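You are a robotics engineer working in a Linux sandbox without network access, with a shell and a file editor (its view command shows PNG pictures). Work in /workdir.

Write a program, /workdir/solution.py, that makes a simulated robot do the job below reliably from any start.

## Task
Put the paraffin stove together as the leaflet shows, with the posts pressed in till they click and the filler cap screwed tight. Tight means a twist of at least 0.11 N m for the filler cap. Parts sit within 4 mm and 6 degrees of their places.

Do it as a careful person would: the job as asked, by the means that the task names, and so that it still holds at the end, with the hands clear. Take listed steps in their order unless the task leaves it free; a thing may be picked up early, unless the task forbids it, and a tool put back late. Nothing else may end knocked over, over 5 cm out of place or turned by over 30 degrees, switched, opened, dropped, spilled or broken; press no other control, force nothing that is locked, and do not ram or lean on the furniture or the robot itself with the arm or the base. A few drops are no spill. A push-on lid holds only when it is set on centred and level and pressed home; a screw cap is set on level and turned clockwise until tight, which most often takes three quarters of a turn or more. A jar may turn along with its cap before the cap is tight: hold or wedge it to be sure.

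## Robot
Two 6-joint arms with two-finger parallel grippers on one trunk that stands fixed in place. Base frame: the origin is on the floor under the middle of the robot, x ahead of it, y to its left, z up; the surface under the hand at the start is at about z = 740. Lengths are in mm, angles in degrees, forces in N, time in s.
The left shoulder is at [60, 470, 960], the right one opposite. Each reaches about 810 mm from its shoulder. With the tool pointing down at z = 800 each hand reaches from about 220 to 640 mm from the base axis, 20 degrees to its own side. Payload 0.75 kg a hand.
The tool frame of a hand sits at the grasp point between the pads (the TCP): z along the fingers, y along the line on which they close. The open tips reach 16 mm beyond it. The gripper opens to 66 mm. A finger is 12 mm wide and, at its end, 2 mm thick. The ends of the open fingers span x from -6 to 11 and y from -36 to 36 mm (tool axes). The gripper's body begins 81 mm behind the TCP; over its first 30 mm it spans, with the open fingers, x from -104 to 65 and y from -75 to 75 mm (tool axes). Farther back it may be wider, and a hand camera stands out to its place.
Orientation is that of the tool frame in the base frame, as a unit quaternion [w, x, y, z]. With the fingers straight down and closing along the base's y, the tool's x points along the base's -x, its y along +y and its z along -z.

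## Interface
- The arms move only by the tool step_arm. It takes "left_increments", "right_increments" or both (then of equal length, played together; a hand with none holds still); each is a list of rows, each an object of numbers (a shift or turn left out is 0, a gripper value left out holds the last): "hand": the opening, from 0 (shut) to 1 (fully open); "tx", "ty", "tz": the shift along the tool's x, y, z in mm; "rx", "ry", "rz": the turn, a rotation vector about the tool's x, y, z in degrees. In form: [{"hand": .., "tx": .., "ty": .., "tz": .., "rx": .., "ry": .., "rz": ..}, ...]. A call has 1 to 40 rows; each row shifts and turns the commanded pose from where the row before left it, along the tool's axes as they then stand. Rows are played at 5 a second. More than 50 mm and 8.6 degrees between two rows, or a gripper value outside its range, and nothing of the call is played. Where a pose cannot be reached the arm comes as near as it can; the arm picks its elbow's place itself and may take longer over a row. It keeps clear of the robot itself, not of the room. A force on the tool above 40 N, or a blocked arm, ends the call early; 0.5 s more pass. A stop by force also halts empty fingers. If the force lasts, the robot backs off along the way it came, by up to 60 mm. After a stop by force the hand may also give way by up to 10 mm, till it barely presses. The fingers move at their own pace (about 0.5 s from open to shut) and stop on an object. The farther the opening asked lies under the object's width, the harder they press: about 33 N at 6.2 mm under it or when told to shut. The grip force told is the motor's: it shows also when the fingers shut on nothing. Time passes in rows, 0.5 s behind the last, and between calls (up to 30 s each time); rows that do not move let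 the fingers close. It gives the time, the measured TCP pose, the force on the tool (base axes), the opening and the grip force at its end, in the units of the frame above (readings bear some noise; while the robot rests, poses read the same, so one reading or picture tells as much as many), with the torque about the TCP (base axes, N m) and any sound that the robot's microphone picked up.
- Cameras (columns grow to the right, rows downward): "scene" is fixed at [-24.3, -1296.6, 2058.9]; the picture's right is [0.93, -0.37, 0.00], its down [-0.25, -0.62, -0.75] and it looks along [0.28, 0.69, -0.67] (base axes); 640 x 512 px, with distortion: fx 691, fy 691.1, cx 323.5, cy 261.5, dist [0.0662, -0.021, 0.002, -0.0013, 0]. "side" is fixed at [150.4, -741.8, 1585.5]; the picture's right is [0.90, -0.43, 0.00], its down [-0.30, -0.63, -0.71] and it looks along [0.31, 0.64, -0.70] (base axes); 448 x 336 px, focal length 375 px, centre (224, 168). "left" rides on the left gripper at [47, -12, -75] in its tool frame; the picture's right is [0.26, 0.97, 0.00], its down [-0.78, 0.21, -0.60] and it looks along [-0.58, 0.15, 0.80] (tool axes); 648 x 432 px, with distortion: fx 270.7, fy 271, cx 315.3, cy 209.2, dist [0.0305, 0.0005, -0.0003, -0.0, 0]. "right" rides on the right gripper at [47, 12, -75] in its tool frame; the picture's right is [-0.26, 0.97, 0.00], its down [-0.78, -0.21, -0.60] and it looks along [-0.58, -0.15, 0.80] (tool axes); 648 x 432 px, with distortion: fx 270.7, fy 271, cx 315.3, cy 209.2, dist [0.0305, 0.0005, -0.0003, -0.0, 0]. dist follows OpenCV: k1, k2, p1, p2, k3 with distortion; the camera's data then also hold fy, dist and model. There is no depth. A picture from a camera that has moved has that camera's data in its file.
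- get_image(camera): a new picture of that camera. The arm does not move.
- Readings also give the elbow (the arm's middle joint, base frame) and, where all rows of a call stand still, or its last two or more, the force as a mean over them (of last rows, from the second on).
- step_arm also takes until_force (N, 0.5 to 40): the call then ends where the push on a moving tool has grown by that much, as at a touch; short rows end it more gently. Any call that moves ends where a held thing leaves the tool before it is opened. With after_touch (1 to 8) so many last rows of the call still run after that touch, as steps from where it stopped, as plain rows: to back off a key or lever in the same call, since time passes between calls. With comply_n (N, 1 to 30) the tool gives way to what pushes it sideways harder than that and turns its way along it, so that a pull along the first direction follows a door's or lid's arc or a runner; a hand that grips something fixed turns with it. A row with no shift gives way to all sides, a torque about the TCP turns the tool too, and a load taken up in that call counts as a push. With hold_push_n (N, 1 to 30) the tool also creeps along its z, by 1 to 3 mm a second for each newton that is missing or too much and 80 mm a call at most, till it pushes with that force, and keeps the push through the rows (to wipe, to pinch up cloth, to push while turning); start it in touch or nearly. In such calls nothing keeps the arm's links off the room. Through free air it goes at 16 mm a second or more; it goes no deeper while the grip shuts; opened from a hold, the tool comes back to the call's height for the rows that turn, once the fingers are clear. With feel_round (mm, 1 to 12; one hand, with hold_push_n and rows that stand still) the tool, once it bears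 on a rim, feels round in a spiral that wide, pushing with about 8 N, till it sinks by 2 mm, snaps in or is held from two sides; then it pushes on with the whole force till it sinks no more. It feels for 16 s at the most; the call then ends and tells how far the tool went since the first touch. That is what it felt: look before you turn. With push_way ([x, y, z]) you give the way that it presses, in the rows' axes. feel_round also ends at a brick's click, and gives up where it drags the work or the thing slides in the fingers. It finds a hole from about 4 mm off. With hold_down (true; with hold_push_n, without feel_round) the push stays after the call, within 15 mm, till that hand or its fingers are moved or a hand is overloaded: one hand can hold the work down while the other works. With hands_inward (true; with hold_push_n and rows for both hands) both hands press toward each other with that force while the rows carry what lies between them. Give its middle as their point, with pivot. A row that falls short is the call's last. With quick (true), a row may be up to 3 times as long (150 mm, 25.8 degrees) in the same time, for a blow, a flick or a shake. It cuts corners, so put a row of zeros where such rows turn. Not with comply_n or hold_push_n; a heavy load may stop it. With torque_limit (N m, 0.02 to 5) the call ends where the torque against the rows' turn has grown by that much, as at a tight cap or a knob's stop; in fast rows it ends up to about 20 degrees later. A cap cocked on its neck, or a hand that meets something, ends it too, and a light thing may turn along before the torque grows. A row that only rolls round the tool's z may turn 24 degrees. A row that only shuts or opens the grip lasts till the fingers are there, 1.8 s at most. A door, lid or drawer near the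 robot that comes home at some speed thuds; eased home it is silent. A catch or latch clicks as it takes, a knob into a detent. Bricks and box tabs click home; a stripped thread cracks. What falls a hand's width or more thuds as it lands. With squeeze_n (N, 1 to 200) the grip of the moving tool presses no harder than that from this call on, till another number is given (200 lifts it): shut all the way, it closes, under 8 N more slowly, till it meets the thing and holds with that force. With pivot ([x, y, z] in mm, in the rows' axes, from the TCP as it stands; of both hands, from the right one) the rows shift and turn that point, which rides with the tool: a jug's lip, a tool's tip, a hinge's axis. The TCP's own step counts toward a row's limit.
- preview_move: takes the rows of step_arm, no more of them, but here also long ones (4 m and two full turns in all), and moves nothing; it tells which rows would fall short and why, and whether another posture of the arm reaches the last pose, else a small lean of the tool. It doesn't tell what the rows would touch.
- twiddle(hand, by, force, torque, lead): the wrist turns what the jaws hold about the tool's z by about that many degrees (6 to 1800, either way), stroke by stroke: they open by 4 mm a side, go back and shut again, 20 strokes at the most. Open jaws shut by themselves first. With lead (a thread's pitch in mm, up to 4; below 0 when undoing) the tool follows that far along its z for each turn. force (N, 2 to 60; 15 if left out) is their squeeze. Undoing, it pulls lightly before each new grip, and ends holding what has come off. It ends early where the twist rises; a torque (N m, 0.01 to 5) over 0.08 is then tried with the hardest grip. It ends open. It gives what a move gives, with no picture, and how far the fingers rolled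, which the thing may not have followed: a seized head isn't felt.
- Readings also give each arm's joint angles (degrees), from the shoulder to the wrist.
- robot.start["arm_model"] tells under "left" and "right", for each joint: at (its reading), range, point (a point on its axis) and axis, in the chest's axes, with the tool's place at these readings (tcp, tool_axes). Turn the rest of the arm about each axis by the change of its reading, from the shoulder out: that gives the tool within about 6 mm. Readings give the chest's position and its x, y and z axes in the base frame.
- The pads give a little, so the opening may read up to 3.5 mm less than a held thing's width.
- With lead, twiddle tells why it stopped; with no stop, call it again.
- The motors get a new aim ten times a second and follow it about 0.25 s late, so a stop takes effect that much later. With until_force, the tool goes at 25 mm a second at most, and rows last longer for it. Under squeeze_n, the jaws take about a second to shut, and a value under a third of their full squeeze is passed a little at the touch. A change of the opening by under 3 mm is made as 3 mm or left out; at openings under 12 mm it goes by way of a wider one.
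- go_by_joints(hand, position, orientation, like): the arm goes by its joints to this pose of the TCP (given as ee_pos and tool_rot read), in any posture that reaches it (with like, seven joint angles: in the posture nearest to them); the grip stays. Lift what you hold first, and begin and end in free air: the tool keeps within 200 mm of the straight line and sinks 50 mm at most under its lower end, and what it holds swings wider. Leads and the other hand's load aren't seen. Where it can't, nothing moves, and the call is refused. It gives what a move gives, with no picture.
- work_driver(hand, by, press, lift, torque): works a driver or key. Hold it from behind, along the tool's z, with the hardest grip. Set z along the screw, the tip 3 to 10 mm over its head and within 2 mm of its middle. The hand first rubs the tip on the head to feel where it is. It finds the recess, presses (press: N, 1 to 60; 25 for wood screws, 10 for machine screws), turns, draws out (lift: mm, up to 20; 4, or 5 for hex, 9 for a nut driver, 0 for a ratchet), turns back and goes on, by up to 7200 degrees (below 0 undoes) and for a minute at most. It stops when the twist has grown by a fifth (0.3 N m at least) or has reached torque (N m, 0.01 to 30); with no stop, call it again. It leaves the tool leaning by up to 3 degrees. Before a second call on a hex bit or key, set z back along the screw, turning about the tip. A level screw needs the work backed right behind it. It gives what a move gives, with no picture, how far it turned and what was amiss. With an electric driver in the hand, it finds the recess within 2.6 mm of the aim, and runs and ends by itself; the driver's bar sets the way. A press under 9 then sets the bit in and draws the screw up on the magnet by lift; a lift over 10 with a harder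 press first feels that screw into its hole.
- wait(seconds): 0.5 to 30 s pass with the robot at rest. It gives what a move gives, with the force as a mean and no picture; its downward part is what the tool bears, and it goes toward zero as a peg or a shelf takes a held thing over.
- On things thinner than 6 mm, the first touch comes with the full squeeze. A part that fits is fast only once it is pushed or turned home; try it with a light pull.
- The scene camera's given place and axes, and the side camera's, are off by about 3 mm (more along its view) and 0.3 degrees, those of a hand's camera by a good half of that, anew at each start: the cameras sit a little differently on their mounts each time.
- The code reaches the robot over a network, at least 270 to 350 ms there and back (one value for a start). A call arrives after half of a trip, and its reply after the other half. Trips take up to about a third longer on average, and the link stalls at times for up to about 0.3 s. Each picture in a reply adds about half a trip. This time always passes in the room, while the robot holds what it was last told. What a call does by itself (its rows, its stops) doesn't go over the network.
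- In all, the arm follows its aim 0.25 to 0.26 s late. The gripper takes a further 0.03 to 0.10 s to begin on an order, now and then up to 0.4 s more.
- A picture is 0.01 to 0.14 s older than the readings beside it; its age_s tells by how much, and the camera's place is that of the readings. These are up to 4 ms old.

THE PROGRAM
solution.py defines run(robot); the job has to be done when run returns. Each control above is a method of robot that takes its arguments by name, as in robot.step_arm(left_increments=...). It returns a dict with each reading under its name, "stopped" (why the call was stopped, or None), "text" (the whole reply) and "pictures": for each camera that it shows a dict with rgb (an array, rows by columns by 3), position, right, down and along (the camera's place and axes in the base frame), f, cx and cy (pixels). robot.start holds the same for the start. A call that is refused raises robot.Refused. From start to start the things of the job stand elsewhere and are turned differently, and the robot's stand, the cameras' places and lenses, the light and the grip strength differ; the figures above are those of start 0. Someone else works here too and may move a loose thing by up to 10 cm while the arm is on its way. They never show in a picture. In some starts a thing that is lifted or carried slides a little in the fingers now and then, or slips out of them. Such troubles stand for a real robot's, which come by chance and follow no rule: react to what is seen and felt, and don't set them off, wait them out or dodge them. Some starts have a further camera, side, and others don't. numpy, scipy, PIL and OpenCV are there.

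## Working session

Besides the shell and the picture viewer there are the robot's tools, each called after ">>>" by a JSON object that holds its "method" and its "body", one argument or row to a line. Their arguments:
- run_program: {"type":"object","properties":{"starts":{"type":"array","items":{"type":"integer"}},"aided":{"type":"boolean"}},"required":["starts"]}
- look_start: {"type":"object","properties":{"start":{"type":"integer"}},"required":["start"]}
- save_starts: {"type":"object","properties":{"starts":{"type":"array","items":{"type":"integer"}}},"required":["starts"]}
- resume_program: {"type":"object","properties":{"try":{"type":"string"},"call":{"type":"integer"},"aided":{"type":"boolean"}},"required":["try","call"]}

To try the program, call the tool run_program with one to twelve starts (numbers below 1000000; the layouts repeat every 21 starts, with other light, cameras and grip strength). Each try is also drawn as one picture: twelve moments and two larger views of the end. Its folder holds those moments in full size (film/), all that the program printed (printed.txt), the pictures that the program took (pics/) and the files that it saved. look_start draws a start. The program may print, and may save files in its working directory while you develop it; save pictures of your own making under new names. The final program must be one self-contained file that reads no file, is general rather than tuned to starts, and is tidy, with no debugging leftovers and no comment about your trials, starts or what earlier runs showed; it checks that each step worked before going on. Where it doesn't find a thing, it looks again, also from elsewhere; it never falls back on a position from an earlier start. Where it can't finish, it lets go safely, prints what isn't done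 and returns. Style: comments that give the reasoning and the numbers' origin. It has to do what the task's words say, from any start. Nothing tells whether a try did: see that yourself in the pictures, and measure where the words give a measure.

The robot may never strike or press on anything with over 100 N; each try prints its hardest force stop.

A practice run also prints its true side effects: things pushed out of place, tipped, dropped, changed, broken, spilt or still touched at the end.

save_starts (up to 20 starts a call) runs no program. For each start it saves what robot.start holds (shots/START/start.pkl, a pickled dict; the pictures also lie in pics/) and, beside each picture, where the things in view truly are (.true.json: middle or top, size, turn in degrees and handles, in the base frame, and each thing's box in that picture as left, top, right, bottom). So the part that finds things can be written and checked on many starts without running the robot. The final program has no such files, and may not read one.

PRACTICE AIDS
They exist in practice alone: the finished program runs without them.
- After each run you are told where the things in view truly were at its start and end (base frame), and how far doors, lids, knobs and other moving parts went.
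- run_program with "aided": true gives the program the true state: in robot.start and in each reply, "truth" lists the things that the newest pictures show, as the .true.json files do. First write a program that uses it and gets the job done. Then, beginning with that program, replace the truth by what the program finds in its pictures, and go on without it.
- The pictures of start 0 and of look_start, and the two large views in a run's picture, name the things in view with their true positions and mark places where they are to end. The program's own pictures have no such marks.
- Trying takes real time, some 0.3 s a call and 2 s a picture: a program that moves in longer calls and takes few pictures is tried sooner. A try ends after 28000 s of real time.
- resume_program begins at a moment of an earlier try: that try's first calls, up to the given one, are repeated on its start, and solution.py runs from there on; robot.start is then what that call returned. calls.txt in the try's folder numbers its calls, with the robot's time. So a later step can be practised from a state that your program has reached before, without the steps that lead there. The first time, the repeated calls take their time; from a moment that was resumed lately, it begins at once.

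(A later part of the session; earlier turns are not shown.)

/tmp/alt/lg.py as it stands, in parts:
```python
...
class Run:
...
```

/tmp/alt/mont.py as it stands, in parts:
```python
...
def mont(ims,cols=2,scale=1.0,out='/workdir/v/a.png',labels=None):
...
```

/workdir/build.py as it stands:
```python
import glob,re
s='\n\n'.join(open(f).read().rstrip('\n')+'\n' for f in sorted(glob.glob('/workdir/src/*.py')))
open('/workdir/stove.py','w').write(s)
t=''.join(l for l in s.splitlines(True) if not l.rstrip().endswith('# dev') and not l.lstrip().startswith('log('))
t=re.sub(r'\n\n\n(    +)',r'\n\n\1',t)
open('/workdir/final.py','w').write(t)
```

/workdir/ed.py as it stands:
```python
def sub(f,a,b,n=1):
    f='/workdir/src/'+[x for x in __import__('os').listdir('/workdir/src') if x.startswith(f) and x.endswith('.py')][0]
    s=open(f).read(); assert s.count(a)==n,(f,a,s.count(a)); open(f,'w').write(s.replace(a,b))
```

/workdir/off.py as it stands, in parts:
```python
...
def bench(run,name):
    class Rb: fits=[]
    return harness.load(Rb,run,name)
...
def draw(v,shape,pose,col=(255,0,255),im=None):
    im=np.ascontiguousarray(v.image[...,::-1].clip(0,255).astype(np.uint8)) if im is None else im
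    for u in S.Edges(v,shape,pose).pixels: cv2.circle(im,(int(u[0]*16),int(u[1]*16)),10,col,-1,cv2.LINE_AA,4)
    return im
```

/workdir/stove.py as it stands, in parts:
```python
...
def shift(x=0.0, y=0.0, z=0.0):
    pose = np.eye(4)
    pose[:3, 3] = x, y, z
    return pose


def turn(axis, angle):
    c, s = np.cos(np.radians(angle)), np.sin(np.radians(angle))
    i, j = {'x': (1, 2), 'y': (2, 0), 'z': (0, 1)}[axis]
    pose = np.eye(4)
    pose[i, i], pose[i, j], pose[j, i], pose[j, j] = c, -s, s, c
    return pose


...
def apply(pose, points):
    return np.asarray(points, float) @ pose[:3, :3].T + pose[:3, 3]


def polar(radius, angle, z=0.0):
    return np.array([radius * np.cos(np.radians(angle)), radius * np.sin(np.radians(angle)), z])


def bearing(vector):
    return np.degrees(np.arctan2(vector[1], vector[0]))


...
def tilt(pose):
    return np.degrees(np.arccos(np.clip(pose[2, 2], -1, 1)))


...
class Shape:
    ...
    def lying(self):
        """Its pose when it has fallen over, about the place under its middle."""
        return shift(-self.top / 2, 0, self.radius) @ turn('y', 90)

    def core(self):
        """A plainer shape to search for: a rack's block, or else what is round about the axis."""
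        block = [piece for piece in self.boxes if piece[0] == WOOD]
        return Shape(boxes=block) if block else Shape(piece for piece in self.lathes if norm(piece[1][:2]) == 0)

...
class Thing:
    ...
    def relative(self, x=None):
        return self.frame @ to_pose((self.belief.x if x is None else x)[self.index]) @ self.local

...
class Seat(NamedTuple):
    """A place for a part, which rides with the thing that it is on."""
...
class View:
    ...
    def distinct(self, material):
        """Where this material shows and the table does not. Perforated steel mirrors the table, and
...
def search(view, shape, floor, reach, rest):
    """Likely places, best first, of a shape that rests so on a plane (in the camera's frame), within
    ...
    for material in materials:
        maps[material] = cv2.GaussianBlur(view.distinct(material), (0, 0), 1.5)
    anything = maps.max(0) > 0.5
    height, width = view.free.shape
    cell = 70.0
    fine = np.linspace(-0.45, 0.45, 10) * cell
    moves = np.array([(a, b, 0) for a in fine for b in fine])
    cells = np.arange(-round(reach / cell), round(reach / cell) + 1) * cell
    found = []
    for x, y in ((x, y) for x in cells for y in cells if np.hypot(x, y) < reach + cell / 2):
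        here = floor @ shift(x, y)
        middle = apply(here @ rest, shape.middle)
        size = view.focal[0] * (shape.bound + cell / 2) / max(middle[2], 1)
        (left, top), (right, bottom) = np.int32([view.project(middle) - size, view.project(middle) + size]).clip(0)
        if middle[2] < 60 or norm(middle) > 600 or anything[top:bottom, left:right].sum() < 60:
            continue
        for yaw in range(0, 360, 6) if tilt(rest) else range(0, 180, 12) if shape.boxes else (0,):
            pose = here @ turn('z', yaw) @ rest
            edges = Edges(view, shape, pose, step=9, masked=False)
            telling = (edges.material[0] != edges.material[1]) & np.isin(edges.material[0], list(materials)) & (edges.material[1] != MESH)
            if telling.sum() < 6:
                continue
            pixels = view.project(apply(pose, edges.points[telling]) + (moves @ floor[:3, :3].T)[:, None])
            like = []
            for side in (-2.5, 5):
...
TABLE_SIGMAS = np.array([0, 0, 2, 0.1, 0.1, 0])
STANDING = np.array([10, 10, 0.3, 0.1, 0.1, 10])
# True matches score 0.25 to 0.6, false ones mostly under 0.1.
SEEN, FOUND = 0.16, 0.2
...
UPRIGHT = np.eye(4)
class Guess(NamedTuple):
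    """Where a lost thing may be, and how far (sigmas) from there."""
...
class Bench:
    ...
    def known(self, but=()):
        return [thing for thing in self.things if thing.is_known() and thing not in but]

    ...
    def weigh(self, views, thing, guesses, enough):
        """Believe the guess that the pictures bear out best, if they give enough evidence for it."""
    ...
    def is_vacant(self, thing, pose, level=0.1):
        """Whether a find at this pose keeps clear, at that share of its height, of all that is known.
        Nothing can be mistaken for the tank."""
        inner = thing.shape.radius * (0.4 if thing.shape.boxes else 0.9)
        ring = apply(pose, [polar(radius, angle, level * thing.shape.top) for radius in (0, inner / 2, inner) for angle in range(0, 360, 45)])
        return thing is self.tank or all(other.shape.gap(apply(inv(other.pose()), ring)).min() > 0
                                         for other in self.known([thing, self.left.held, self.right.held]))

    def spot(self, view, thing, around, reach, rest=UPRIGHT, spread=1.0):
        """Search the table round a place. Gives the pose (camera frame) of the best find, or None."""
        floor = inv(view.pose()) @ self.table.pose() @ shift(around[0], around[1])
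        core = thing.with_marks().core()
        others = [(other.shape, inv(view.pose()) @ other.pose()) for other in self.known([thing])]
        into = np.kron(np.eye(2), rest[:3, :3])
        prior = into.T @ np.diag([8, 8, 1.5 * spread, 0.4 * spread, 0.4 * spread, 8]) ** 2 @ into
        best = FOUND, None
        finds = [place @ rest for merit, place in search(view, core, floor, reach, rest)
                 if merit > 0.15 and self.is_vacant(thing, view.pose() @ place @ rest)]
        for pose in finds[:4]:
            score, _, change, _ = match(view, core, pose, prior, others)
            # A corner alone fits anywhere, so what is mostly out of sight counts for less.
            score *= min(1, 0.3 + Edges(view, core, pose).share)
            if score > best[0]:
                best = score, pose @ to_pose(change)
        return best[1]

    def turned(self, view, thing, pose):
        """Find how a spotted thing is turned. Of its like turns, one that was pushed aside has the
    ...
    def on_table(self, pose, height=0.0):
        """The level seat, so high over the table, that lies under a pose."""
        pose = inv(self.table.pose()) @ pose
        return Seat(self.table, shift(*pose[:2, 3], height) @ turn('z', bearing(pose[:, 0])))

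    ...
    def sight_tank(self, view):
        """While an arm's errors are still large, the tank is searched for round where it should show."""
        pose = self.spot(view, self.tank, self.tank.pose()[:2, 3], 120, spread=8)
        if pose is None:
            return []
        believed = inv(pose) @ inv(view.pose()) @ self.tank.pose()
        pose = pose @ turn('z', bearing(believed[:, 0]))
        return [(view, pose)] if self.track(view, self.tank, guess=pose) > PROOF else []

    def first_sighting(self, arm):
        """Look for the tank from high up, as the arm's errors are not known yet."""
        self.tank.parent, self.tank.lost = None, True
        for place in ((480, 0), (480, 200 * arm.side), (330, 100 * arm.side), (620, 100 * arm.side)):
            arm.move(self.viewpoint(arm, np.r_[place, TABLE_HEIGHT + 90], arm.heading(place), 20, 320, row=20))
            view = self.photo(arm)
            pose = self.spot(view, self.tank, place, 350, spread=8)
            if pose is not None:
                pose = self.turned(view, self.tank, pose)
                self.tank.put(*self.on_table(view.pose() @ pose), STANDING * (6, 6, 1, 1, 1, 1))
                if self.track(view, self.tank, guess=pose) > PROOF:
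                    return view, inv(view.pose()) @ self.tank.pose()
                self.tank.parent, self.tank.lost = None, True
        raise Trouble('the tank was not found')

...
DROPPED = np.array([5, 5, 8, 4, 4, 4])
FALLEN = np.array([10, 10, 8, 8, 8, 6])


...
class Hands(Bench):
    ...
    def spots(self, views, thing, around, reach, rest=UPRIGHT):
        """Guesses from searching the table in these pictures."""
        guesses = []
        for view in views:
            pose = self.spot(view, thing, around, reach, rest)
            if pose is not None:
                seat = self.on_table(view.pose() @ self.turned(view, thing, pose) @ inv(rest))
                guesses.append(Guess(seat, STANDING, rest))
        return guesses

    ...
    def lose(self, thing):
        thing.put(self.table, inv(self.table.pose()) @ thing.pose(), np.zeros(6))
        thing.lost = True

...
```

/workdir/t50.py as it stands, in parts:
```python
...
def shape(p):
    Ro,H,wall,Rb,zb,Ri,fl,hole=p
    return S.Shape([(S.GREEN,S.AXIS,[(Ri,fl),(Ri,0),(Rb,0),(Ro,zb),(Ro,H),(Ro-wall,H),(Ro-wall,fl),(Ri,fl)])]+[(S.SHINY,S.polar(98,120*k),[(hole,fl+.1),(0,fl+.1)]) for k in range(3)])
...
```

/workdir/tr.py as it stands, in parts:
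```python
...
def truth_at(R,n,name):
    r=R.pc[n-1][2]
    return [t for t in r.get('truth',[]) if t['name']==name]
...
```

```bash
cd /workdir && cat off.py tr.py lg.py t60.py; for f in t62.py t63.py t64.py; do echo "#### $f"; cat $f; done; cat solution.py; cat rep.sh; ls runs | tail -12; ls runs/045_start1* | head -30
```

```text
# offline: a bench from a pickle, views from a run's pictures
from lg import *
import harness
def bench(run,name):
    class Rb: fits=[]
    return harness.load(Rb,run,name)
def view(B,R,n):
    e=R.pc[n-1]; arm=B.left if e[1]['camera']=='left' else B.right
    i=[k for k,x in enumerate(R.log) if x is e][0]
    for a in (B.left,B.right):
        r=next(x[2] for x in R.log[i::-1] if a.name+'_ee_pos' in x[2]); x,c=B.belief.x.copy(),B.belief.cov.copy(); a.read(r)
    p=R.picture(n); arm.read_camera(S.camera_pose(p)); v=S.View(p,arm,B.other(arm)); v.n=n; return v
def draw(v,shape,pose,col=(255,0,255),im=None):
    im=np.ascontiguousarray(v.image[...,::-1].clip(0,255).astype(np.uint8)) if im is None else im
    for u in S.Edges(v,shape,pose).pixels: cv2.circle(im,(int(u[0]*16),int(u[1]*16)),10,col,-1,cv2.LINE_AA,4)
    return im
# truth track of a thing through a run's pictures
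from lg import *
def truth_at(R,n,name):
    r=R.pc[n-1][2]
    return [t for t in r.get('truth',[]) if t['name']==name]
if __name__=='__main__':
    import sys
    R=Run(sys.argv[1]); last=None
    for n in range(int(sys.argv[3]),min(int(sys.argv[4]),len(R.pc))+1):
        t=truth_at(R,n,sys.argv[2]); i=[k for k,x in enumerate(R.log) if x is R.pc[n-1]][0]
        print(n,i,R.pc[n-1][1]['camera'],t and {k:v for k,v in t[0].items() if k not in('name',)})
import pickle,glob,cv2,numpy as np,stove as S
from mont import mont
np.set_printoptions(precision=2,suppress=True,linewidth=200)
def rundir(r): return sorted(glob.glob(f'/workdir/runs/{r}*'))[0]
class Run:
    def __init__(s,r):
        s.d=rundir(r); D=pickle.load(open(s.d+'/log.pkl','rb')); s.log=D['log']; s.fits=D['fits']; s.D=D
        s.pc=[e for e in s.log if e[0]=='get_image']; f=sorted(glob.glob(s.d+'/pics/*.png')); s.files=f[len(f)-len(s.pc):]
    def bgr(s,n): return cv2.imread(s.files[n-1])
    def picture(s,n):
        e=s.pc[n-1]; p=dict(e[2]['pictures'][e[1]['camera']]); p['rgb']=s.bgr(n)[...,::-1].copy(); return p
    def view(s,n,free=None):
        class A:
            q=None; opening=66; belief=S.Belief(); mount=np.eye(4); mount_errors=belief.add(np.zeros(6))
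            def pose(s,x=None,q=None): return S.shift(0,0,0)
        h=S.View.hide; S.View.hide=lambda *a:None; v=S.View(s.picture(n),A(),A()); S.View.hide=h
        if free is not None: v.free=np.unpackbits(free).reshape(v.free.shape).astype(np.float32)
        return v
    def show(s,f,size=420,pose=None,prior=True,full=False,draw=True):
        v=s.view(f['n'],f['free']); T=f['pose']@S.to_pose(f['change']) if pose is None else pose
        E=S.Edges(v,f['shape'],T,f['others']); E0=S.Edges(v,f['shape'],f['pose'],f['others'])
        uv=np.vstack([E.pixels,E0.pixels]) 
        if not len(uv) or full: uv=np.array([[0,0],[648,432.]])
        c=(uv.max(0)+uv.min(0))/2; hw=max((uv.max(0)-uv.min(0)).max()/2*(1 if full else 1.1)+(0 if full else 8),35)
        k=size/2/hw; M=np.array([[k,0,size/2-k*c[0]],[0,k,size/2-k*c[1]]]); im=cv2.warpAffine(s.bgr(f['n']),M,(size,size),flags=cv2.INTER_CUBIC)
        for e,col in ([(E0,(255,255,0))] if prior else [])+[(E,(255,0,255))]:
            for u in (e.pixels@M[:,:2].T+M[:,2]) if draw else (): cv2.circle(im,(int(u[0]*16),int(u[1]*16)),13,col,-1,cv2.LINE_AA,4)
        cv2.putText(im,f"{f['n']} {f['arm'][0]} {f['name']} {f['score']:.2f}",(4,14),0,.5,(0,255,255),1); return im
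from lg import *
import sys
def show(run,a,b):
    R=Run(run)
    for i in range(a,b):
        n,kw,r=R.log[i]
        if n=='get_image': print(i,n,kw); continue
        side='right' if 'right_increments' in kw or kw.get('hand')=='right' else 'left'
        rows=kw.get(side+'_increments',[])
        print(i,n,side,'t',r['t'],'rows',len(rows),{k:v for k,v in kw.items() if 'incr' not in k and k not in('like','orientation','position')},r[side+'_ee_pos'],'open',r[side+'_opening'],'gf',r[side+'_grasp_force'],'F',r[side+'_ft_force'],r['stopped'],r.get('heard'))
        if r['stopped']:
            for k,row in enumerate(rows): print('     ',k+1,np.array([row.get(x,0) for x in('tx','ty','tz','rx','ry','rz')]),row.get('hand'))
#### t62.py
from fake import *
import sys
S.log=lambda *a:None
rng=np.random.default_rng(int(sys.argv[1]))
FLIP=S.shift(z=80)@S.turn('x',180)
def wall(r,leans): return [g for side in (-1,1) for g in S.leaning((0,side*r,82),leans)]
LE=(30,38,46,54,62)
for name,grips,part in (('wide',S.either_way_up(wall(47,LE)),S.WIDE_PART),('jacket',S.either_way_up(wall(65,LE)),S.JACKET_PART),('narrow',S.either_way_up(S.leaning((0,0,70),LE)),S.NARROW_PART)):
  res=[]
  for k in range(int(sys.argv[1]),21,2):
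    B=bench(k); th=getattr(B,name)
    for n in ('narrow','wide','jacket'):
        if n==name: break
        seat(B,getattr(B,n),92)
    origin=th.pose()
    for rep in range(2):
        for _ in range(300):
            p=S.shift(*S.polar(rng.uniform(0,130),rng.uniform(0,360)))@origin@S.turn('z',rng.uniform(0,360))
            if B.is_vacant(th,p) and p[0,3]-th.shape.radius>200 and p[0,3]<690: break
        th.put(B.table,S.inv(B.table.pose())@p,np.zeros(6),th.shape.lying())
        out=[]
        arm=B.right; ig=[th,B.table,B.other(arm)]
        P={}
        for gi,g in enumerate(grips):
            P[gi]=(B.best_hold(arm,B.tank.pose()@S.shift(z=92),0,g,part.release,0,ig)[0], B.best_hold(arm,origin,0,g,part.release,0,ig)[0]) if False else None
        local=th.local; T=[]
        for fl in (np.eye(4),FLIP):
            th.local=local@fl
            for gi,g in enumerate(grips):
                e=B.best_hold(arm,th.pose(),360,g,part.opening,S.BACK,ig)[0]
                if e>-12: T.append((e,gi))
        T.sort(reverse=True); best=[(-99,0),(-99,0)]
        th.lost=True
        for e,gi in T[:12]:
            for j,base in enumerate((B.tank.pose()@S.shift(z=92),origin)):
                if e>best[j][0]:
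                    e2=B.best_hold(arm,base,0,grips[gi],part.release,0,ig)[0]
                    best[j]=max(best[j],(round(min(e,e2),1),LE[gi//2%5]*(-1)**gi))
        th.lost=False
        print(name,k,p[:2,3],'axis',round(S.wrap(S.bearing(p[:,0])-arm.heading(p[:3,3]),180)),'take',round(T[0][0],1) if T else None,'direct',*best[0],'via',*best[1],flush=True)
#### t63.py
from tr import *
import re
for k,name in ((1,'flame spreader'),(2,'narrow sleeve'),(2,'wide sleeve'),(3,'narrow sleeve'),(3,'wide sleeve'),(5,'narrow sleeve'),(6,'narrow sleeve'),(0,'narrow sleeve'),(4,'narrow sleeve')):
    R=Run(f'045_start{k}'); last=None; print('##',k,name)
    for n in range(1,len(R.pc)+1):
        t=truth_at(R,n,name)
        if t:
            s=(tuple(t[0]['centre']),t[0].get('tilt'),t[0]['yaw'])
            if last is None or np.abs(np.subtract(s[0],last[0])).max()>2.5 : print('   ',n,s); last=s
#### t64.py
from off import *
from tr import truth_at
S.log=print
B=bench('045_start3','wide'); th=B.wide; print(th.pose(),th.lost, B.narrow.lost,B.narrow.pose()[:3,3])
seat=S.Seat(B.tank,S.shift(z=92))
arm,take,put=B.plan(B.right,th,S.WIDE_PART,seat)
goal=take@S.shift(z=-55); print(arm.q,arm.solve(goal),B.clearance(arm,goal,22))
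start=arm.pose()
for h in (None,1040,1100,1160):
    way=[goal] if h is None else [B.raised(arm,start,h),B.raised(arm,goal,h),goal]
    P=np.array(arm.route(way,25)); print(h,P.min(0),P.max(0),np.abs(np.diff(P,axis=0)).max(),min(B.clearance(arm,arm.pose(q=q),66) for q in P))
import sys; sys.path.insert(0,'/workdir')
from harness import *
def f(robot):
    B=S.Assembly(robot); B.look_round(); save(B,'s0')
    inject(B,['narrow sleeve','wide sleeve','heat jacket','flame spreader'],np.random.default_rng(int(abs(robot.start['right_ee_pos'][0])*10)),(0.1,0.45))
    for th,part,z in ((B.narrow,S.NARROW_PART,0),(B.wide,S.WIDE_PART,0),(B.jacket,S.JACKET_PART,0),(B.spreader,S.SPREADER_PART,73)):
        try: B.place(B.right,th,part,z=S.DECK+z); print('>> OK',th.name)
        except S.Trouble as e:
            print('>> FAIL',th.name,e); B.recover(); B.finish()
        save(B,th.name[:4].strip())
def run(robot): go(robot,f)
#!/bin/bash
# short report of runs
for d in /workdir/runs/$1*; do echo "#### $d"; grep -i 'Trying\|TROUBLE\|Error\|Traceback\|== saved\|^real\|stopped\|thud\|crack\|pop\|Stopped\|not clear\|put together' $d/printed.txt | grep -v "^stopped" | cut -c1-${2:-150} | awk '/== saved/{printf "%s@%s ",$3,$6; next} {print}'; done
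044_start10
044_start11
044_start12
044_start9
045_start0
045_start1
045_start2
045_start3
045_start4
045_start5
045_start6
045_start7
calls.txt
film
film.png
log.pkl
pics
printed.txt
solution.py
state_flam.pkl
state_heat.pkl
state_narr.pkl
state_s0.pkl
state_wide.pkl
```

```bash
cd /workdir && cp -r src src_045 && python3 t63.py && cat ed.py && for k in 0 1 2 3 4 5 6 7; do echo "## $k"; grep -n '>>\|Trying\|== saved' runs/045_start$k/printed.txt | cut -c1-140 | head -40; done
```

```text
## 1 flame spreader
    1 ((315.0, -161.0, 752.0), 0, -96.0)
    83 ((367.0, -190.0, 752.0), 0, -123.0)
## 2 narrow sleeve
    1 ((423.0, -165.0, 780.0), 0, -72.0)
    24 ((373.0, -268.0, 772.0), 95, -19.0)
## 2 wide sleeve
    1 ((545.0, -336.0, 780.0), 0, -86.0)
    256 ((546.0, -335.0, 827.0), 0, -87.0)
    257 ((438.0, -328.0, 793.0), 97, -116.0)
## 3 narrow sleeve
    1 ((317.0, -59.0, 780.0), 0, -91.0)
    24 ((361.0, -250.0, 772.0), 84, -45.0)
## 3 wide sleeve
    1 ((565.0, -340.0, 780.0), 0, -92.0)
    109 ((567.0, -338.0, 828.0), 0, -95.0)
    110 ((466.0, -322.0, 792.0), 84, -87.0)
## 5 narrow sleeve
    1 ((408.0, -160.0, 780.0), 0, -79.0)
    24 ((219.0, -253.0, 767.0), 79, -96.0)
    84 ((222.0, -253.0, 767.0), 67, -104.0)
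## 6 narrow sleeve
    1 ((411.0, -146.0, 780.0), 0, -90.0)
    24 ((-702.0, -363.0, 29.0), 90, -17.0)
## 0 narrow sleeve
    1 ((385.0, -161.0, 780.0), 0, -94.0)
    24 ((348.0, -187.0, 769.0), 90, -50.0)
    28 ((493.0, 38.0, 918.0), 179, -30.0)
    30 ((493.0, 39.0, 909.0), 180, -30.0)
    45 ((493.0, 39.0, 872.0), 180, -30.0)
## 4 narrow sleeve
    1 ((422.0, -185.0, 780.0), 0, -109.0)
    24 ((332.0, -212.0, 769.0), 90, -75.0)
    28 ((495.0, 19.0, 917.0), 2, -38.0)
    30 ((492.0, 20.0, 907.0), 0, -38.0)
    32 ((495.0, 20.0, 872.0), 0, -38.0)
def sub(f,a,b,n=1):
    f='/workdir/src/'+[x for x in __import__('os').listdir('/workdir/src') if x.startswith(f) and x.endswith('.py')][0]
    s=open(f).read(); assert s.count(a)==n,(f,a,s.count(a)); open(f,'w').write(s.replace(a,b))
## 0
25:== saved s0 at call 50 t=133.0
30:>> DROP narrow sleeve row 8 at [ 411.17 -134.03  879.48]
32:Trying again, as the narrow sleeve slipped out.
54:>> OK narrow sleeve
55:== saved narr at call 102 t=285.6
60:>> DROP wide sleeve row 5 at [ 550.52 -317.07  878.46]
61:Trying again, as the wide sleeve slipped out.
94:>> OK wide sleeve
95:== saved wide at call 154 t=417.1
101:>> DROP heat jacket row 3 at [ 550.71 -171.97  841.76]
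102:Trying again, as the heat jacket slipped out.
138:>> OK heat jacket
139:== saved heat at call 210 t=554.6
143:>> DROP flame spreader row 3 at [299.55 -78.81 822.83]
144:Trying again, as the flame spreader slipped out.
170:>> OK flame spreader
171:== saved flam at call 255 t=663.2
## 1
28:== saved s0 at call 50 t=131.4
32:>> DROP narrow sleeve row 2 at [ 421.09 -163.84  832.24]
33:Trying again, as the narrow sleeve slipped out.
49:Trying again, as the narrow sleeve is not where it should be.
59:Trying again, as the narrow sleeve is not where it should be.
69:Trying again, as the narrow sleeve is not where it should be.
79:Trying again, as the narrow sleeve is not where it should be.
91:Trying again, as the narrow sleeve is not where it should be.
101:Trying again, as the narrow sleeve is not where it should be.
111:>> FAIL narrow sleeve the narrow sleeve is not where it should be
112:== saved narr at call 156 t=544.5
118:>> DROP wide sleeve row 3 at [ 532.46 -377.01  835.05]
119:Trying again, as the wide sleeve slipped out.
151:>> OK wide sleeve
152:== saved wide at call 211 t=671.4
158:>> DROP heat jacket row 4 at [ 560.08 -205.38  868.44]
159:Trying again, as the heat jacket slipped out.
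197:>> OK heat jacket
198:== saved heat at call 268 t=808.3
205:>> DROP flame spreader row 15 at [ 350.01 -121.14  959.2 ]
207:Trying again, as the flame spreader slipped out.
228:Trying again, as the flame spreader was not found.
248:Trying again, as the flame spreader was not found.
267:Trying again, as the flame spreader was not found.
286:Trying again, as the flame spreader was not found.
305:Trying again, as the flame spreader was not found.
325:Trying again, as the flame spreader was not found.
345:>> FAIL flame spreader the flame spreader was not found
346:== saved flam at call 762 t=1901.1
## 2
32:== saved s0 at call 50 t=129.5
36:>> DROP narrow sleeve row 3 at [ 419.32 -164.41  827.46]
37:Trying again, as the narrow sleeve slipped out.
67:Trying again, as the narrow sleeve was not found.
88:Trying again, as the narrow sleeve was not found.
105:Trying again, as the narrow sleeve was not found.
127:Trying again, as the narrow sleeve was not found.
150:Trying again, as the narrow sleeve was not found.
174:Trying again, as the narrow sleeve was not found.
190:>> FAIL narrow sleeve the narrow sleeve was not found
191:== saved narr at call 543 t=1943.1
197:>> DROP wide sleeve row 7 at [ 543.24 -328.14  930.92]
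199:Trying again, as the wide sleeve slipped out.
218:Trying again, as the wide sleeve is not where it should be.
236:Trying again, as the wide sleeve was not found.
249:Trying again, as the wide sleeve was not found.
267:Trying again, as the wide sleeve is not where it should be.
282:Trying again, as the wide sleeve was not found.
293:Trying again, as the wide sleeve is not where it should be.
305:>> FAIL wide sleeve the wide sleeve is not where it should be
306:== saved wide at call 886 t=3250.7
311:>> DROP heat jacket row 6 at [ 543.92 -186.16  930.06]
313:Trying again, as the heat jacket slipped out.
343:>> OK heat jacket
344:== saved heat at call 941 t=3375.2
349:>> DROP flame spreader row 10 at [ 316.06 -146.85  957.71]
351:Trying again, as the flame spreader slipped out.
379:Trying again, as the flame spreader is not where it should be.
397:Trying again, as there is no way to handle the flame spreader.
410:Trying again, as there is no way to handle the flame spreader.
423:Trying again, as there is no way to handle the flame spreader.
435:Trying again, as there is no way to handle the flame spreader.
446:Trying again, as there is no way to handle the flame spreader.
459:>> FAIL flame spreader there is no way to handle the flame spreader
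460:== saved flam at call 1041 t=3620.1
## 3
27:== saved s0 at call 50 t=133.3
31:>> DROP narrow sleeve row 16 at [ 364.66  -48.36 1029.65]
33:Trying again, as the narrow sleeve slipped out.
56:Trying again, as the narrow sleeve is not where it should be.
79:Trying again, as the narrow sleeve is not where it should be.
102:Trying again, as the narrow sleeve is not where it should be.
131:Trying again, as the narrow sleeve was not found.
154:Trying again, as the narrow sleeve is not where it should be.
173:Trying again, as the narrow sleeve is not where it should be.
181:>> FAIL narrow sleeve the narrow sleeve is not where it should be
182:== saved narr at call 263 t=1026.3
187:>> DROP wide sleeve row 6 at [ 562.07 -344.21  911.57]
189:Trying again, as the wide sleeve slipped out.
211:Trying again, as the right hand has no free way.
214:Trying again, as the right hand has no free way.
217:Trying again, as the right hand has no free way.
220:Trying again, as the right hand has no free way.
223:Trying again, as the right hand has no free way.
226:Trying again, as the right hand has no free way.
229:>> FAIL wide sleeve the right hand has no free way
230:== saved wide at call 308 t=1203.2
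238:>> DROP heat jacket row 3 at [ 554.07 -196.44  842.9 ]
239:Trying again, as the heat jacket slipped out.
272:>> OK heat jacket
273:== saved heat at call 363 t=1328.2
277:>> DROP flame spreader row 5 at [ 353.73 -154.71  860.25]
278:Trying again, as the flame spreader slipped out.
309:Trying again, as the flame spreader is not where it should be.
334:Trying again, as there is no way to handle the flame spreader.
347:Trying again, as there is no way to handle the flame spreader.
360:Trying again, as there is no way to handle the flame spreader.
373:Trying again, as there is no way to handle the flame spreader.
386:Trying again, as there is no way to handle the flame spreader.
399:>> FAIL flame spreader there is no way to handle the flame spreader
400:== saved flam at call 467 t=1588.1
## 4
28:== saved s0 at call 50 t=131.8
32:>> DROP narrow sleeve row 11 at [ 455.78 -121.95  878.39]
34:Trying again, as the narrow sleeve slipped out.
58:>> OK narrow sleeve
59:== saved narr at call 102 t=280.0
64:>> DROP wide sleeve row 6 at [ 591.45 -376.68  899.87]
66:Trying again, as the wide sleeve slipped out.
96:>> OK wide sleeve
97:== saved wide at call 155 t=412.3
104:>> DROP heat jacket row 7 at [ 570.   -202.58  957.61]
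106:Trying again, as the heat jacket slipped out.
137:>> OK heat jacket
138:== saved heat at call 209 t=541.4
142:>> DROP flame spreader row 11 at [ 340.17 -149.9   957.45]
144:Trying again, as the flame spreader slipped out.
174:>> OK flame spreader
175:== saved flam at call 251 t=647.8
## 5
28:== saved s0 at call 50 t=132.5
32:>> DROP narrow sleeve row 6 at [ 413.52 -146.51  877.8 ]
34:Trying again, as the narrow sleeve slipped out.
62:Trying again, as the narrow sleeve was not found.
81:Trying again, as there is no way to handle the narrow sleeve.
114:Trying again, as the narrow sleeve was not found.
142:Trying again, as the narrow sleeve was not found.
173:Trying again, as the narrow sleeve was not found.
199:Trying again, as the narrow sleeve was not found.
233:>> FAIL narrow sleeve the narrow sleeve was not found
234:== saved narr at call 513 t=1917.5
240:>> DROP wide sleeve row 5 at [ 551.47 -385.5   872.82]
241:Trying again, as the wide sleeve slipped out.
273:>> OK wide sleeve
274:== saved wide at call 571 t=2048.3
281:>> DROP heat jacket row 3 at [ 543.74 -209.74  836.63]
282:Trying again, as the heat jacket slipped out.
318:>> OK heat jacket
319:== saved heat at call 630 t=2179.2
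325:>> DROP flame spreader row 5 at [ 312.71 -151.84  848.93]
326:Trying again, as the flame spreader slipped out.
355:Trying again, as the flame spreader is not where it should be.
376:Trying again, as there is no way to handle the flame spreader.
388:Trying again, as there is no way to handle the flame spreader.
400:Trying again, as there is no way to handle the flame spreader.
414:Trying again, as there is no way to handle the flame spreader.
427:Trying again, as there is no way to handle the flame spreader.
439:>> FAIL flame spreader there is no way to handle the flame spreader
440:== saved flam at call 731 t=2433.1
## 6
31:== saved s0 at call 50 t=129.7
35:>> DROP narrow sleeve row 6 at [ 416.94 -135.99  878.69]
37:Trying again, as the narrow sleeve slipped out.
58:Trying again, as the narrow sleeve was not found.
87:Trying again, as the narrow sleeve was not found.
120:Trying again, as the narrow sleeve was not found.
149:Trying again, as the narrow sleeve was not found.
182:Trying again, as the narrow sleeve was not found.
212:Trying again, as the narrow sleeve was not found.
243:>> FAIL narrow sleeve the narrow sleeve was not found
244:== saved narr at call 544 t=2089.7
249:>> DROP wide sleeve row 3 at [ 536.4  -377.18  831.1 ]
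250:Trying again, as the wide sleeve slipped out.
280:>> OK wide sleeve
281:== saved wide at call 599 t=2215.1
287:>> DROP heat jacket row 7 at [ 555.79 -205.91  953.61]
289:Trying again, as the heat jacket slipped out.
320:>> OK heat jacket
321:== saved heat at call 655 t=2350.1
325:>> DROP flame spreader row 11 at [ 322.86 -127.1   958.08]
327:Trying again, as the flame spreader slipped out.
357:Trying again, as the flame spreader is not where it should be.
377:Trying again, as there is no way to handle the flame spreader.
390:Trying again, as there is no way to handle the flame spreader.
404:Trying again, as there is no way to handle the flame spreader.
417:Trying again, as there is no way to handle the flame spreader.
430:Trying again, as there is no way to handle the flame spreader.
443:>> FAIL flame spreader there is no way to handle the flame spreader
444:== saved flam at call 748 t=2587.5
## 7
28:== saved s0 at call 50 t=132.0
32:>> DROP narrow sleeve row 2 at [ 404.53 -192.49  808.79]
33:Trying again, as the narrow sleeve slipped out.
56:>> OK narrow sleeve
57:== saved narr at call 100 t=279.7
65:>> DROP wide sleeve row 3 at [ 582.94 -343.06  828.35]
66:Trying again, as the wide sleeve slipped out.
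93:>> OK wide sleeve
94:== saved wide at call 162 t=430.0
101:>> DROP heat jacket row 4 at [ 568.83 -193.33  861.98]
102:Trying again, as the heat jacket slipped out.
136:>> OK heat jacket
137:== saved heat at call 221 t=569.4
141:>> DROP flame spreader row 9 at [ 297.6  -144.93  942.94]
143:Trying again, as the flame spreader slipped out.
181:>> OK flame spreader
182:== saved flam at call 265 t=681.5
```

```bash
cd /workdir && python3 - <<'E'
from ed import sub
sub('f','''STANDING = np.array([10, 10, 0.3, 0.1, 0.1, 10])
''','''# How far (sigmas) from a find on the table a thing may be. One that has fallen may rest on another.
STANDING = np.array([10, 10, 0.3, 0.1, 0.1, 10])
FALLEN = np.array([10, 10, 8, 8, 8, 8])
''')
sub('g','''FALLEN = np.array([10, 10, 8, 8, 8, 6])
''','')
sub('f','''        """Whether a find at this pose keeps clear, at that share of its height, of all that is known.
        Nothing can be mistaken for the tank."""
        inner = thing.shape.radius * (0.4 if thing.shape.boxes else 0.9)
        ring = apply(pose, [polar(radius, angle, level * thing.shape.top) for radius in (0, inner / 2, inner) for angle in range(0, 360, 45)])
''','''        """Whether a find at this pose keeps clear, at that share of its height, of all that is known.
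        What lies may lie on something, and nothing can be mistaken for the tank."""
        inner = thing.shape.radius * (0.4 if thing.shape.boxes else 0.9)
        ring = apply(pose, [polar(radius, angle, level * thing.shape.top) for radius in (0, inner / 2, inner) for angle in range(0, 360, 45)])
        ring[:, 2] = np.maximum(ring[:, 2], ring[0, 2])
''')
sub('f','''    def spot(self, view, thing, around, reach, rest=UPRIGHT, spread=1.0):''','''    def spot(self, view, thing, around, reach, rest=UPRIGHT, sigmas=(8, 8, 12, 3, 3, 8)):''')
sub('f','''np.diag([8, 8, 1.5 * spread, 0.4 * spread, 0.4 * spread, 8]) ** 2''','''np.diag(sigmas) ** 2''')
sub('f',', 120, spread=8)',', 120)')
sub('f',', 350, spread=8)',', 350)')
sub('g','''        guesses = []
        for view in views:
            pose = self.spot(view, thing, around, reach, rest)
            if pose is not None:
                seat = self.on_table(view.pose() @ self.turned(view, thing, pose) @ inv(rest))
                guesses.append(Guess(seat, STANDING, rest))
''','''        guesses, nudge = [], FALLEN if thing.origin else STANDING
        for view in views:
            # The camera's own place is uncertain too.
            pose = self.spot(view, thing, around, reach, rest, np.maximum(0.8 * nudge, (0, 0, 1.5, 0.4, 0.4, 0)))
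            if pose is not None:
                seat = self.on_table(view.pose() @ self.turned(view, thing, pose) @ inv(rest))
                guesses.append(Guess(seat, nudge, rest))
''')
sub('e','''        for yaw in range(0, 360, 6) if tilt(rest) else range(0, 180, 12) if shape.boxes else (0,):''','''        for yaw in yaws:''')
sub('e','''    found = []
''','''    # A rod's ends differ; a lying tube and a block look the same after half a turn.
    yaws = range(0, 360, 6) if shape.is_rod and tilt(rest) else range(0, 180, 12) if tilt(rest) or shape.boxes else (0,)
    found = []
''')
E
python3 build.py
cat > t65.py <<'E'
from off import *
from tr import truth_at
import sys,time
S.log=print
def test(k,state,attr,n0):
    R=Run(f'045_start{k}'); B=bench(f'045_start{k}',state); th=getattr(B,attr)
    th.origin=S.Seat(th.parent,th.relative()); B.lose(th)
    V=[view(B,R,n) for n in range(n0,n0+3)]
    T=next(t[0] for n in range(n0,n0+9) for t in [truth_at(R,n,th.name)] if t)
    print('#####',k,attr,[R.pc[n-1][1]['camera'] for n in range(n0,n0+3)],T['centre'],T.get('tilt'),T['yaw'])
    t=time.process_time()
    place=np.array(T['centre'][:2])+(30,20)
    G=B.spots(V,th,place,220)+B.spots(V,th,place,220,th.shape.lying())
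    t1=time.process_time()
    ok=B.weigh(V,th,G,4*S.PROOF)
    P=th.pose(); print(ok,S.apply(P,(0,0,40)),S.tilt(P).round(1),S.bearing(P[:,2]).round(),'cpu',round(t1-t,1),round(time.process_time()-t1,1))
    return [draw(v,th.shape,S.inv(v.pose())@P) for v in V]
I=[]
for a in ((1,'s0','narrow',24),(2,'s0','narrow',24),(3,'s0','narrow',24),(2,'narr','wide',257),(3,'narr','wide',110)): I+=test(*a)
cv2.imwrite('v/a.png',mont(I,3))
E
python3 t65.py; cat mont.py
```

```text
##### 1 narrow ['right', 'right', 'right'] [353.0, -193.0, 772.0] 86 -47.0
  guess narrow sleeve [ 348.19 -198.49  739.18] 90.0 72.3 [ 320.5  -224.61  770.77] 93.0
  guess narrow sleeve [ 348.57 -198.58  739.19] 90.0 72.3 [ 320.58 -224.63  770.78] 93.0
  guess narrow sleeve [ 350.31 -195.48  739.33] 90.0 72.7 [ 321.02 -223.93  770.86] 93.0
True [ 350.32 -196.8   768.52] 93.3 43.0 cpu 3.1 1.0
##### 2 narrow ['right', 'right', 'right'] [373.0, -268.0, 772.0] 95 -19.0
   evidence narrow sleeve 0.15 1 -6.8 best 3.0
   evidence narrow sleeve 1 1 8.5 best 3.0
   evidence narrow sleeve 1 -1 11.2 best 8.5
  guess narrow sleeve [ 396.68 -264.52  739.03] 90.0 11.2 [ 422.45 -285.86  741.82] 87.0
  guess narrow sleeve [ 369.82 -265.97  739.12] 90.0 57.3 [ 339.78 -295.11  768.24] 87.0
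  guess narrow sleeve [ 370.44 -265.21  739.13] 90.0 57.4 [ 340.01 -294.93  767.94] 87.0
True [ 369.04 -267.52  770.33] 86.6 43.0 cpu 3.3 0.8
##### 3 narrow ['right', 'right', 'right'] [361.0, -250.0, 772.0] 84 -45.0
False [315.49 -61.69 779.23] 0.1 -126.0 cpu 1.8 0.0
##### 2 wide ['right', 'right', 'right'] [438.0, -328.0, 793.0] 97 -116.0
False [ 541.21 -335.69  779.68] 0.2 121.0 cpu 3.1 0.0
##### 3 wide ['right', 'right', 'right'] [466.0, -322.0, 792.0] 84 -87.0
  guess wide sleeve [ 456.9  -327.36  738.91] 90.0 79.0 [ 423.34 -329.16  792.24] 96.0
  guess wide sleeve [ 457.44 -327.14  738.89] 90.0 71.2 [ 422.89 -328.59  791.67] 95.0
  guess wide sleeve [ 458.55 -326.34  738.89] 90.0 67.1 [ 422.95 -328.29  791.38] 95.0
True [ 463.13 -328.14  788.28] 95.7 1.0 cpu 4.0 1.9
import sys,cv2,numpy as np
def mont(ims,cols=2,scale=1.0,out='/workdir/v/a.png',labels=None):
    ims=[cv2.imread(i) if isinstance(i,str) else i for i in ims]
    ims=[cv2.resize(i,None,fx=scale,fy=scale,interpolation=cv2.INTER_CUBIC if scale>1 else cv2.INTER_AREA) for i in ims]
    h=max(i.shape[0] for i in ims);w=max(i.shape[1] for i in ims)
    rows=(len(ims)+cols-1)//cols
    M=np.zeros((rows*h,cols*w,3),np.uint8)
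    for k,i in enumerate(ims):
        y,x=k//cols*h,k%cols*w
        M[y:y+i.shape[0],x:x+i.shape[1]]=i if i.ndim==3 else i[...,None]
        if labels: cv2.putText(M,str(labels[k]),(x+4,y+16),0,0.5,(0,255,255),1)
    cv2.imwrite(out,M)
if __name__=='__main__':
    f=sys.argv[3:]
    mont(f,int(sys.argv[1]),float(sys.argv[2]),labels=[x.split('/')[-1] for x in f])Traceback (most recent call last):
  File "/workdir/t65.py", line 20, in <module>
    cv2.imwrite('v/a.png',mont(I,3))
    ~~~~~~~~~~~^^^^^^^^^^^^^^^^^^^^^
cv2.error: OpenCV(4.12.0) /io/opencv/modules/imgcodecs/src/loadsave.cpp:1146: error: (-215:Assertion failed) !_img.empty() in function 'imwrite'
```

```bash
cd /workdir && sed -i "s#cv2.imwrite('v/a.png',mont(I,3))#mont(I,3,0.75)#" t65.py && python3 t65.py >/dev/null
```

```text
(no output)
```

View /workdir/v/a.png

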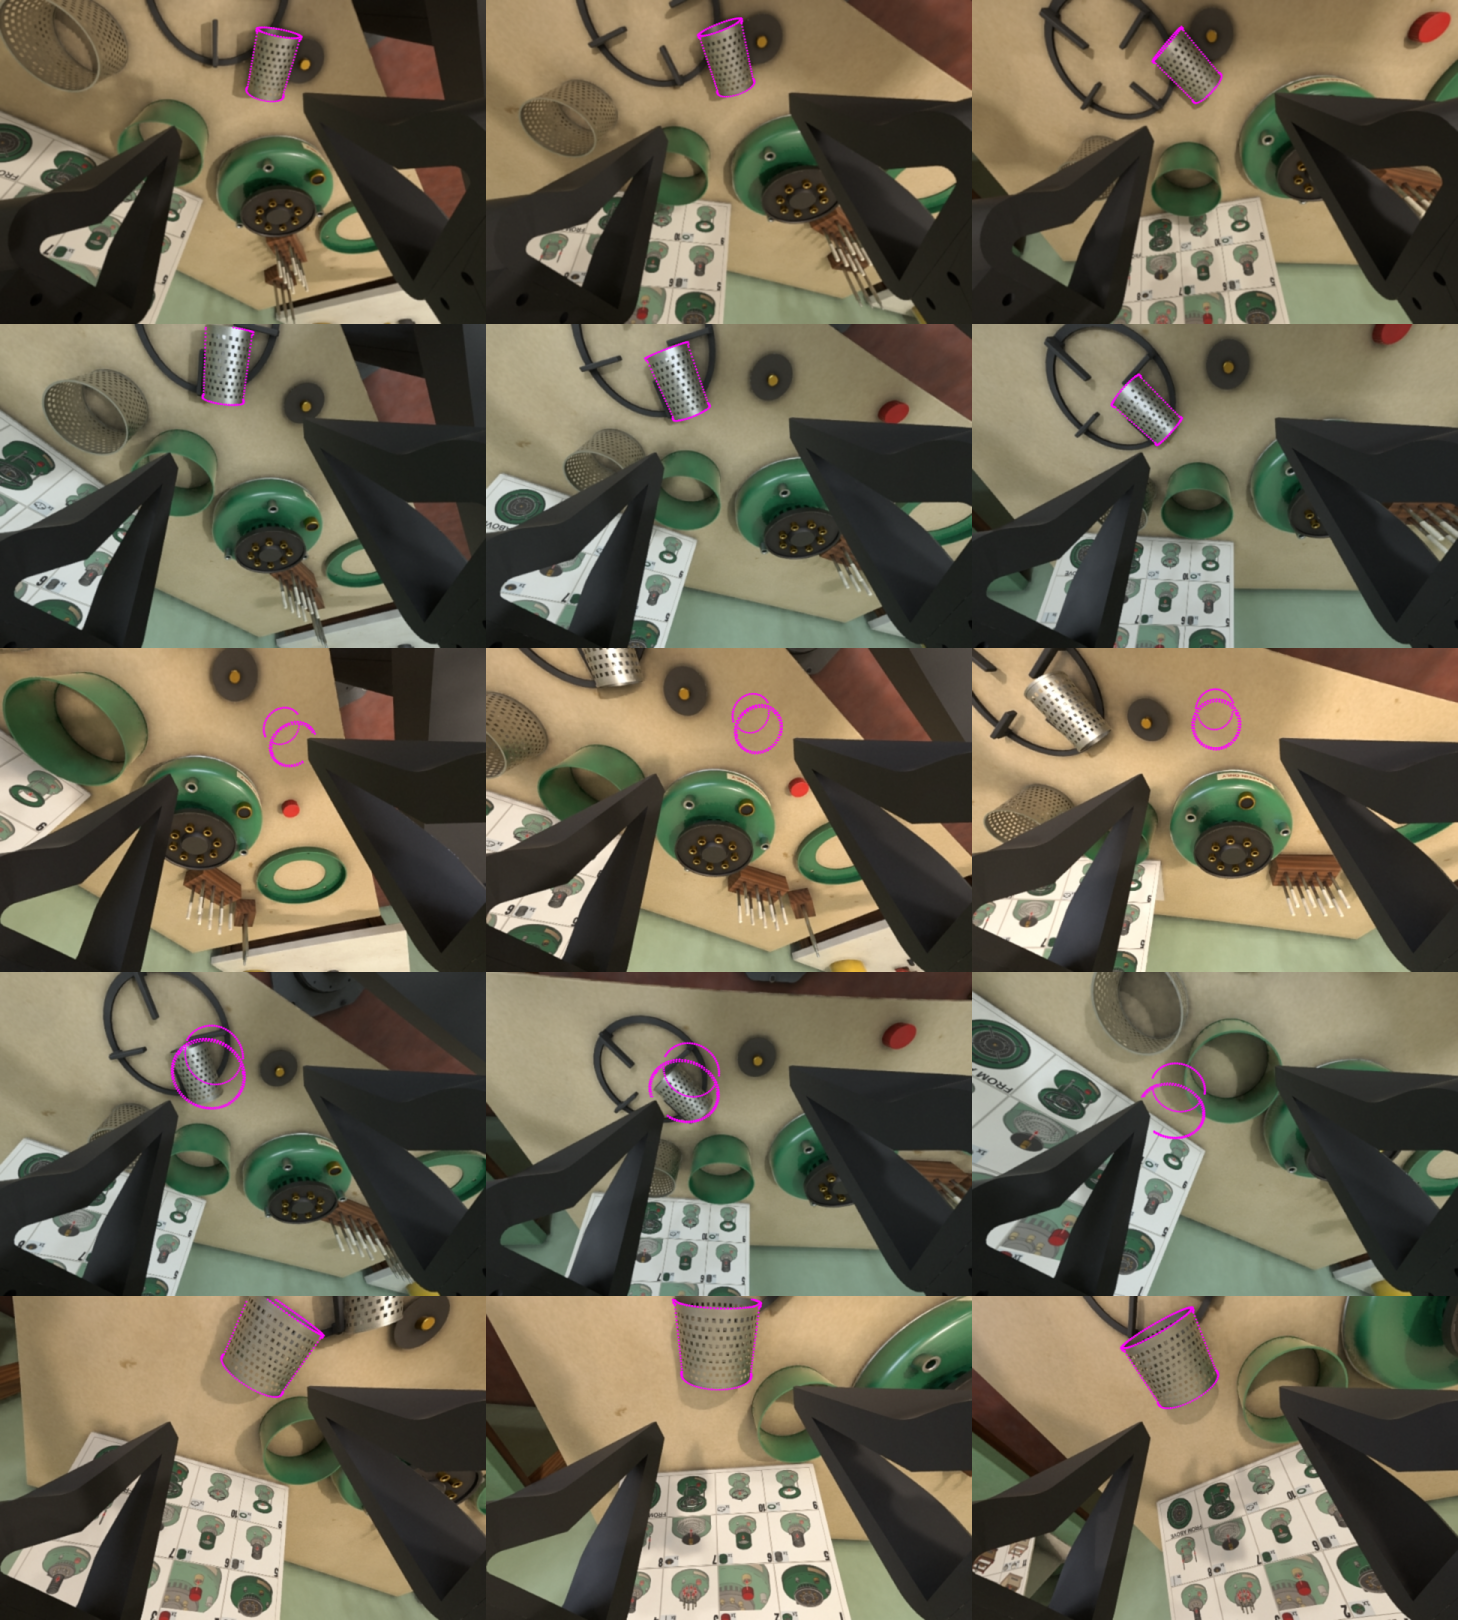

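```bash
cd /workdir && ls runs/045_start2/pics | wc -l; ls runs/045_start2/pics | tail -3; python3 - <<'E'
from off import *
from tr import truth_at
R=Run('045_start2'); print(len(R.pc))
R=Run('045_start3'); B=bench('045_start3','s0'); th=B.narrow
th.origin=S.Seat(th.parent,th.relative()); B.lose(th)
I=[]
for n in (26,27,28,29,30,31):
    v=view(B,R,n); rest=th.shape.lying()
    floor=S.inv(v.pose())@B.table.pose()@S.shift(361,-250)
    F=S.search(v,th.shape.core(),floor,100,rest)
    print(n,[(round(m,2),(v.pose()@p)[:2,3].round(),round(S.bearing((v.pose()@p)[:,0])),B.is_vacant(th,v.pose()@p@rest)) for m,p in F[:4]])
    p=B.spot(v,th,(361,-250),100,rest,(8,8,6,6,6,6)); print('   ',None if p is None else S.apply(v.pose()@p,(0,0,40)))
    I+=[draw(v,th.shape,p if p is not None else F[0][1]@rest) if F else v.image[...,::-1].astype(np.uint8),(v.distinct(S.MESH)*255).astype(np.uint8)]
mont(I,4,0.6)
E
```

```text
900
989_left.png
990_right.json
990_right.png
446
26 [(np.float64(0.32), array([ 364., -254.]), 36, True), (np.float64(0.22), array([ 364., -254.]), 48, True), (np.float64(0.21), array([ 288., -351.]), 156, False), (np.float64(0.18), array([ 302., -302.]), 96, True)]
    None
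27 []
    None
28 [(np.float64(0.06), array([ 322., -184.]), 72, True), (np.float64(0.06), array([ 315., -191.]), 36, True), (np.float64(0.06), array([ 315., -170.]), 48, True), (np.float64(0.06), array([ 455., -254.]), 48, True)]
    None
29 [(np.float64(0.26), array([ 385., -254.]), 144, True), (np.float64(0.2), array([ 378., -254.]), 108, False), (np.float64(0.2), array([ 378., -254.]), 132, True), (np.float64(0.19), array([ 357., -247.]), 12, True)]
    None
30 [(np.float64(0.31), array([ 364., -254.]), 36, True), (np.float64(0.23), array([ 364., -254.]), 48, True), (np.float64(0.22), array([ 302., -302.]), 96, True), (np.float64(0.19), array([ 350., -240.]), 0, True)]
    [ 359.01 -251.92  771.9 ]
31 []
    None
```

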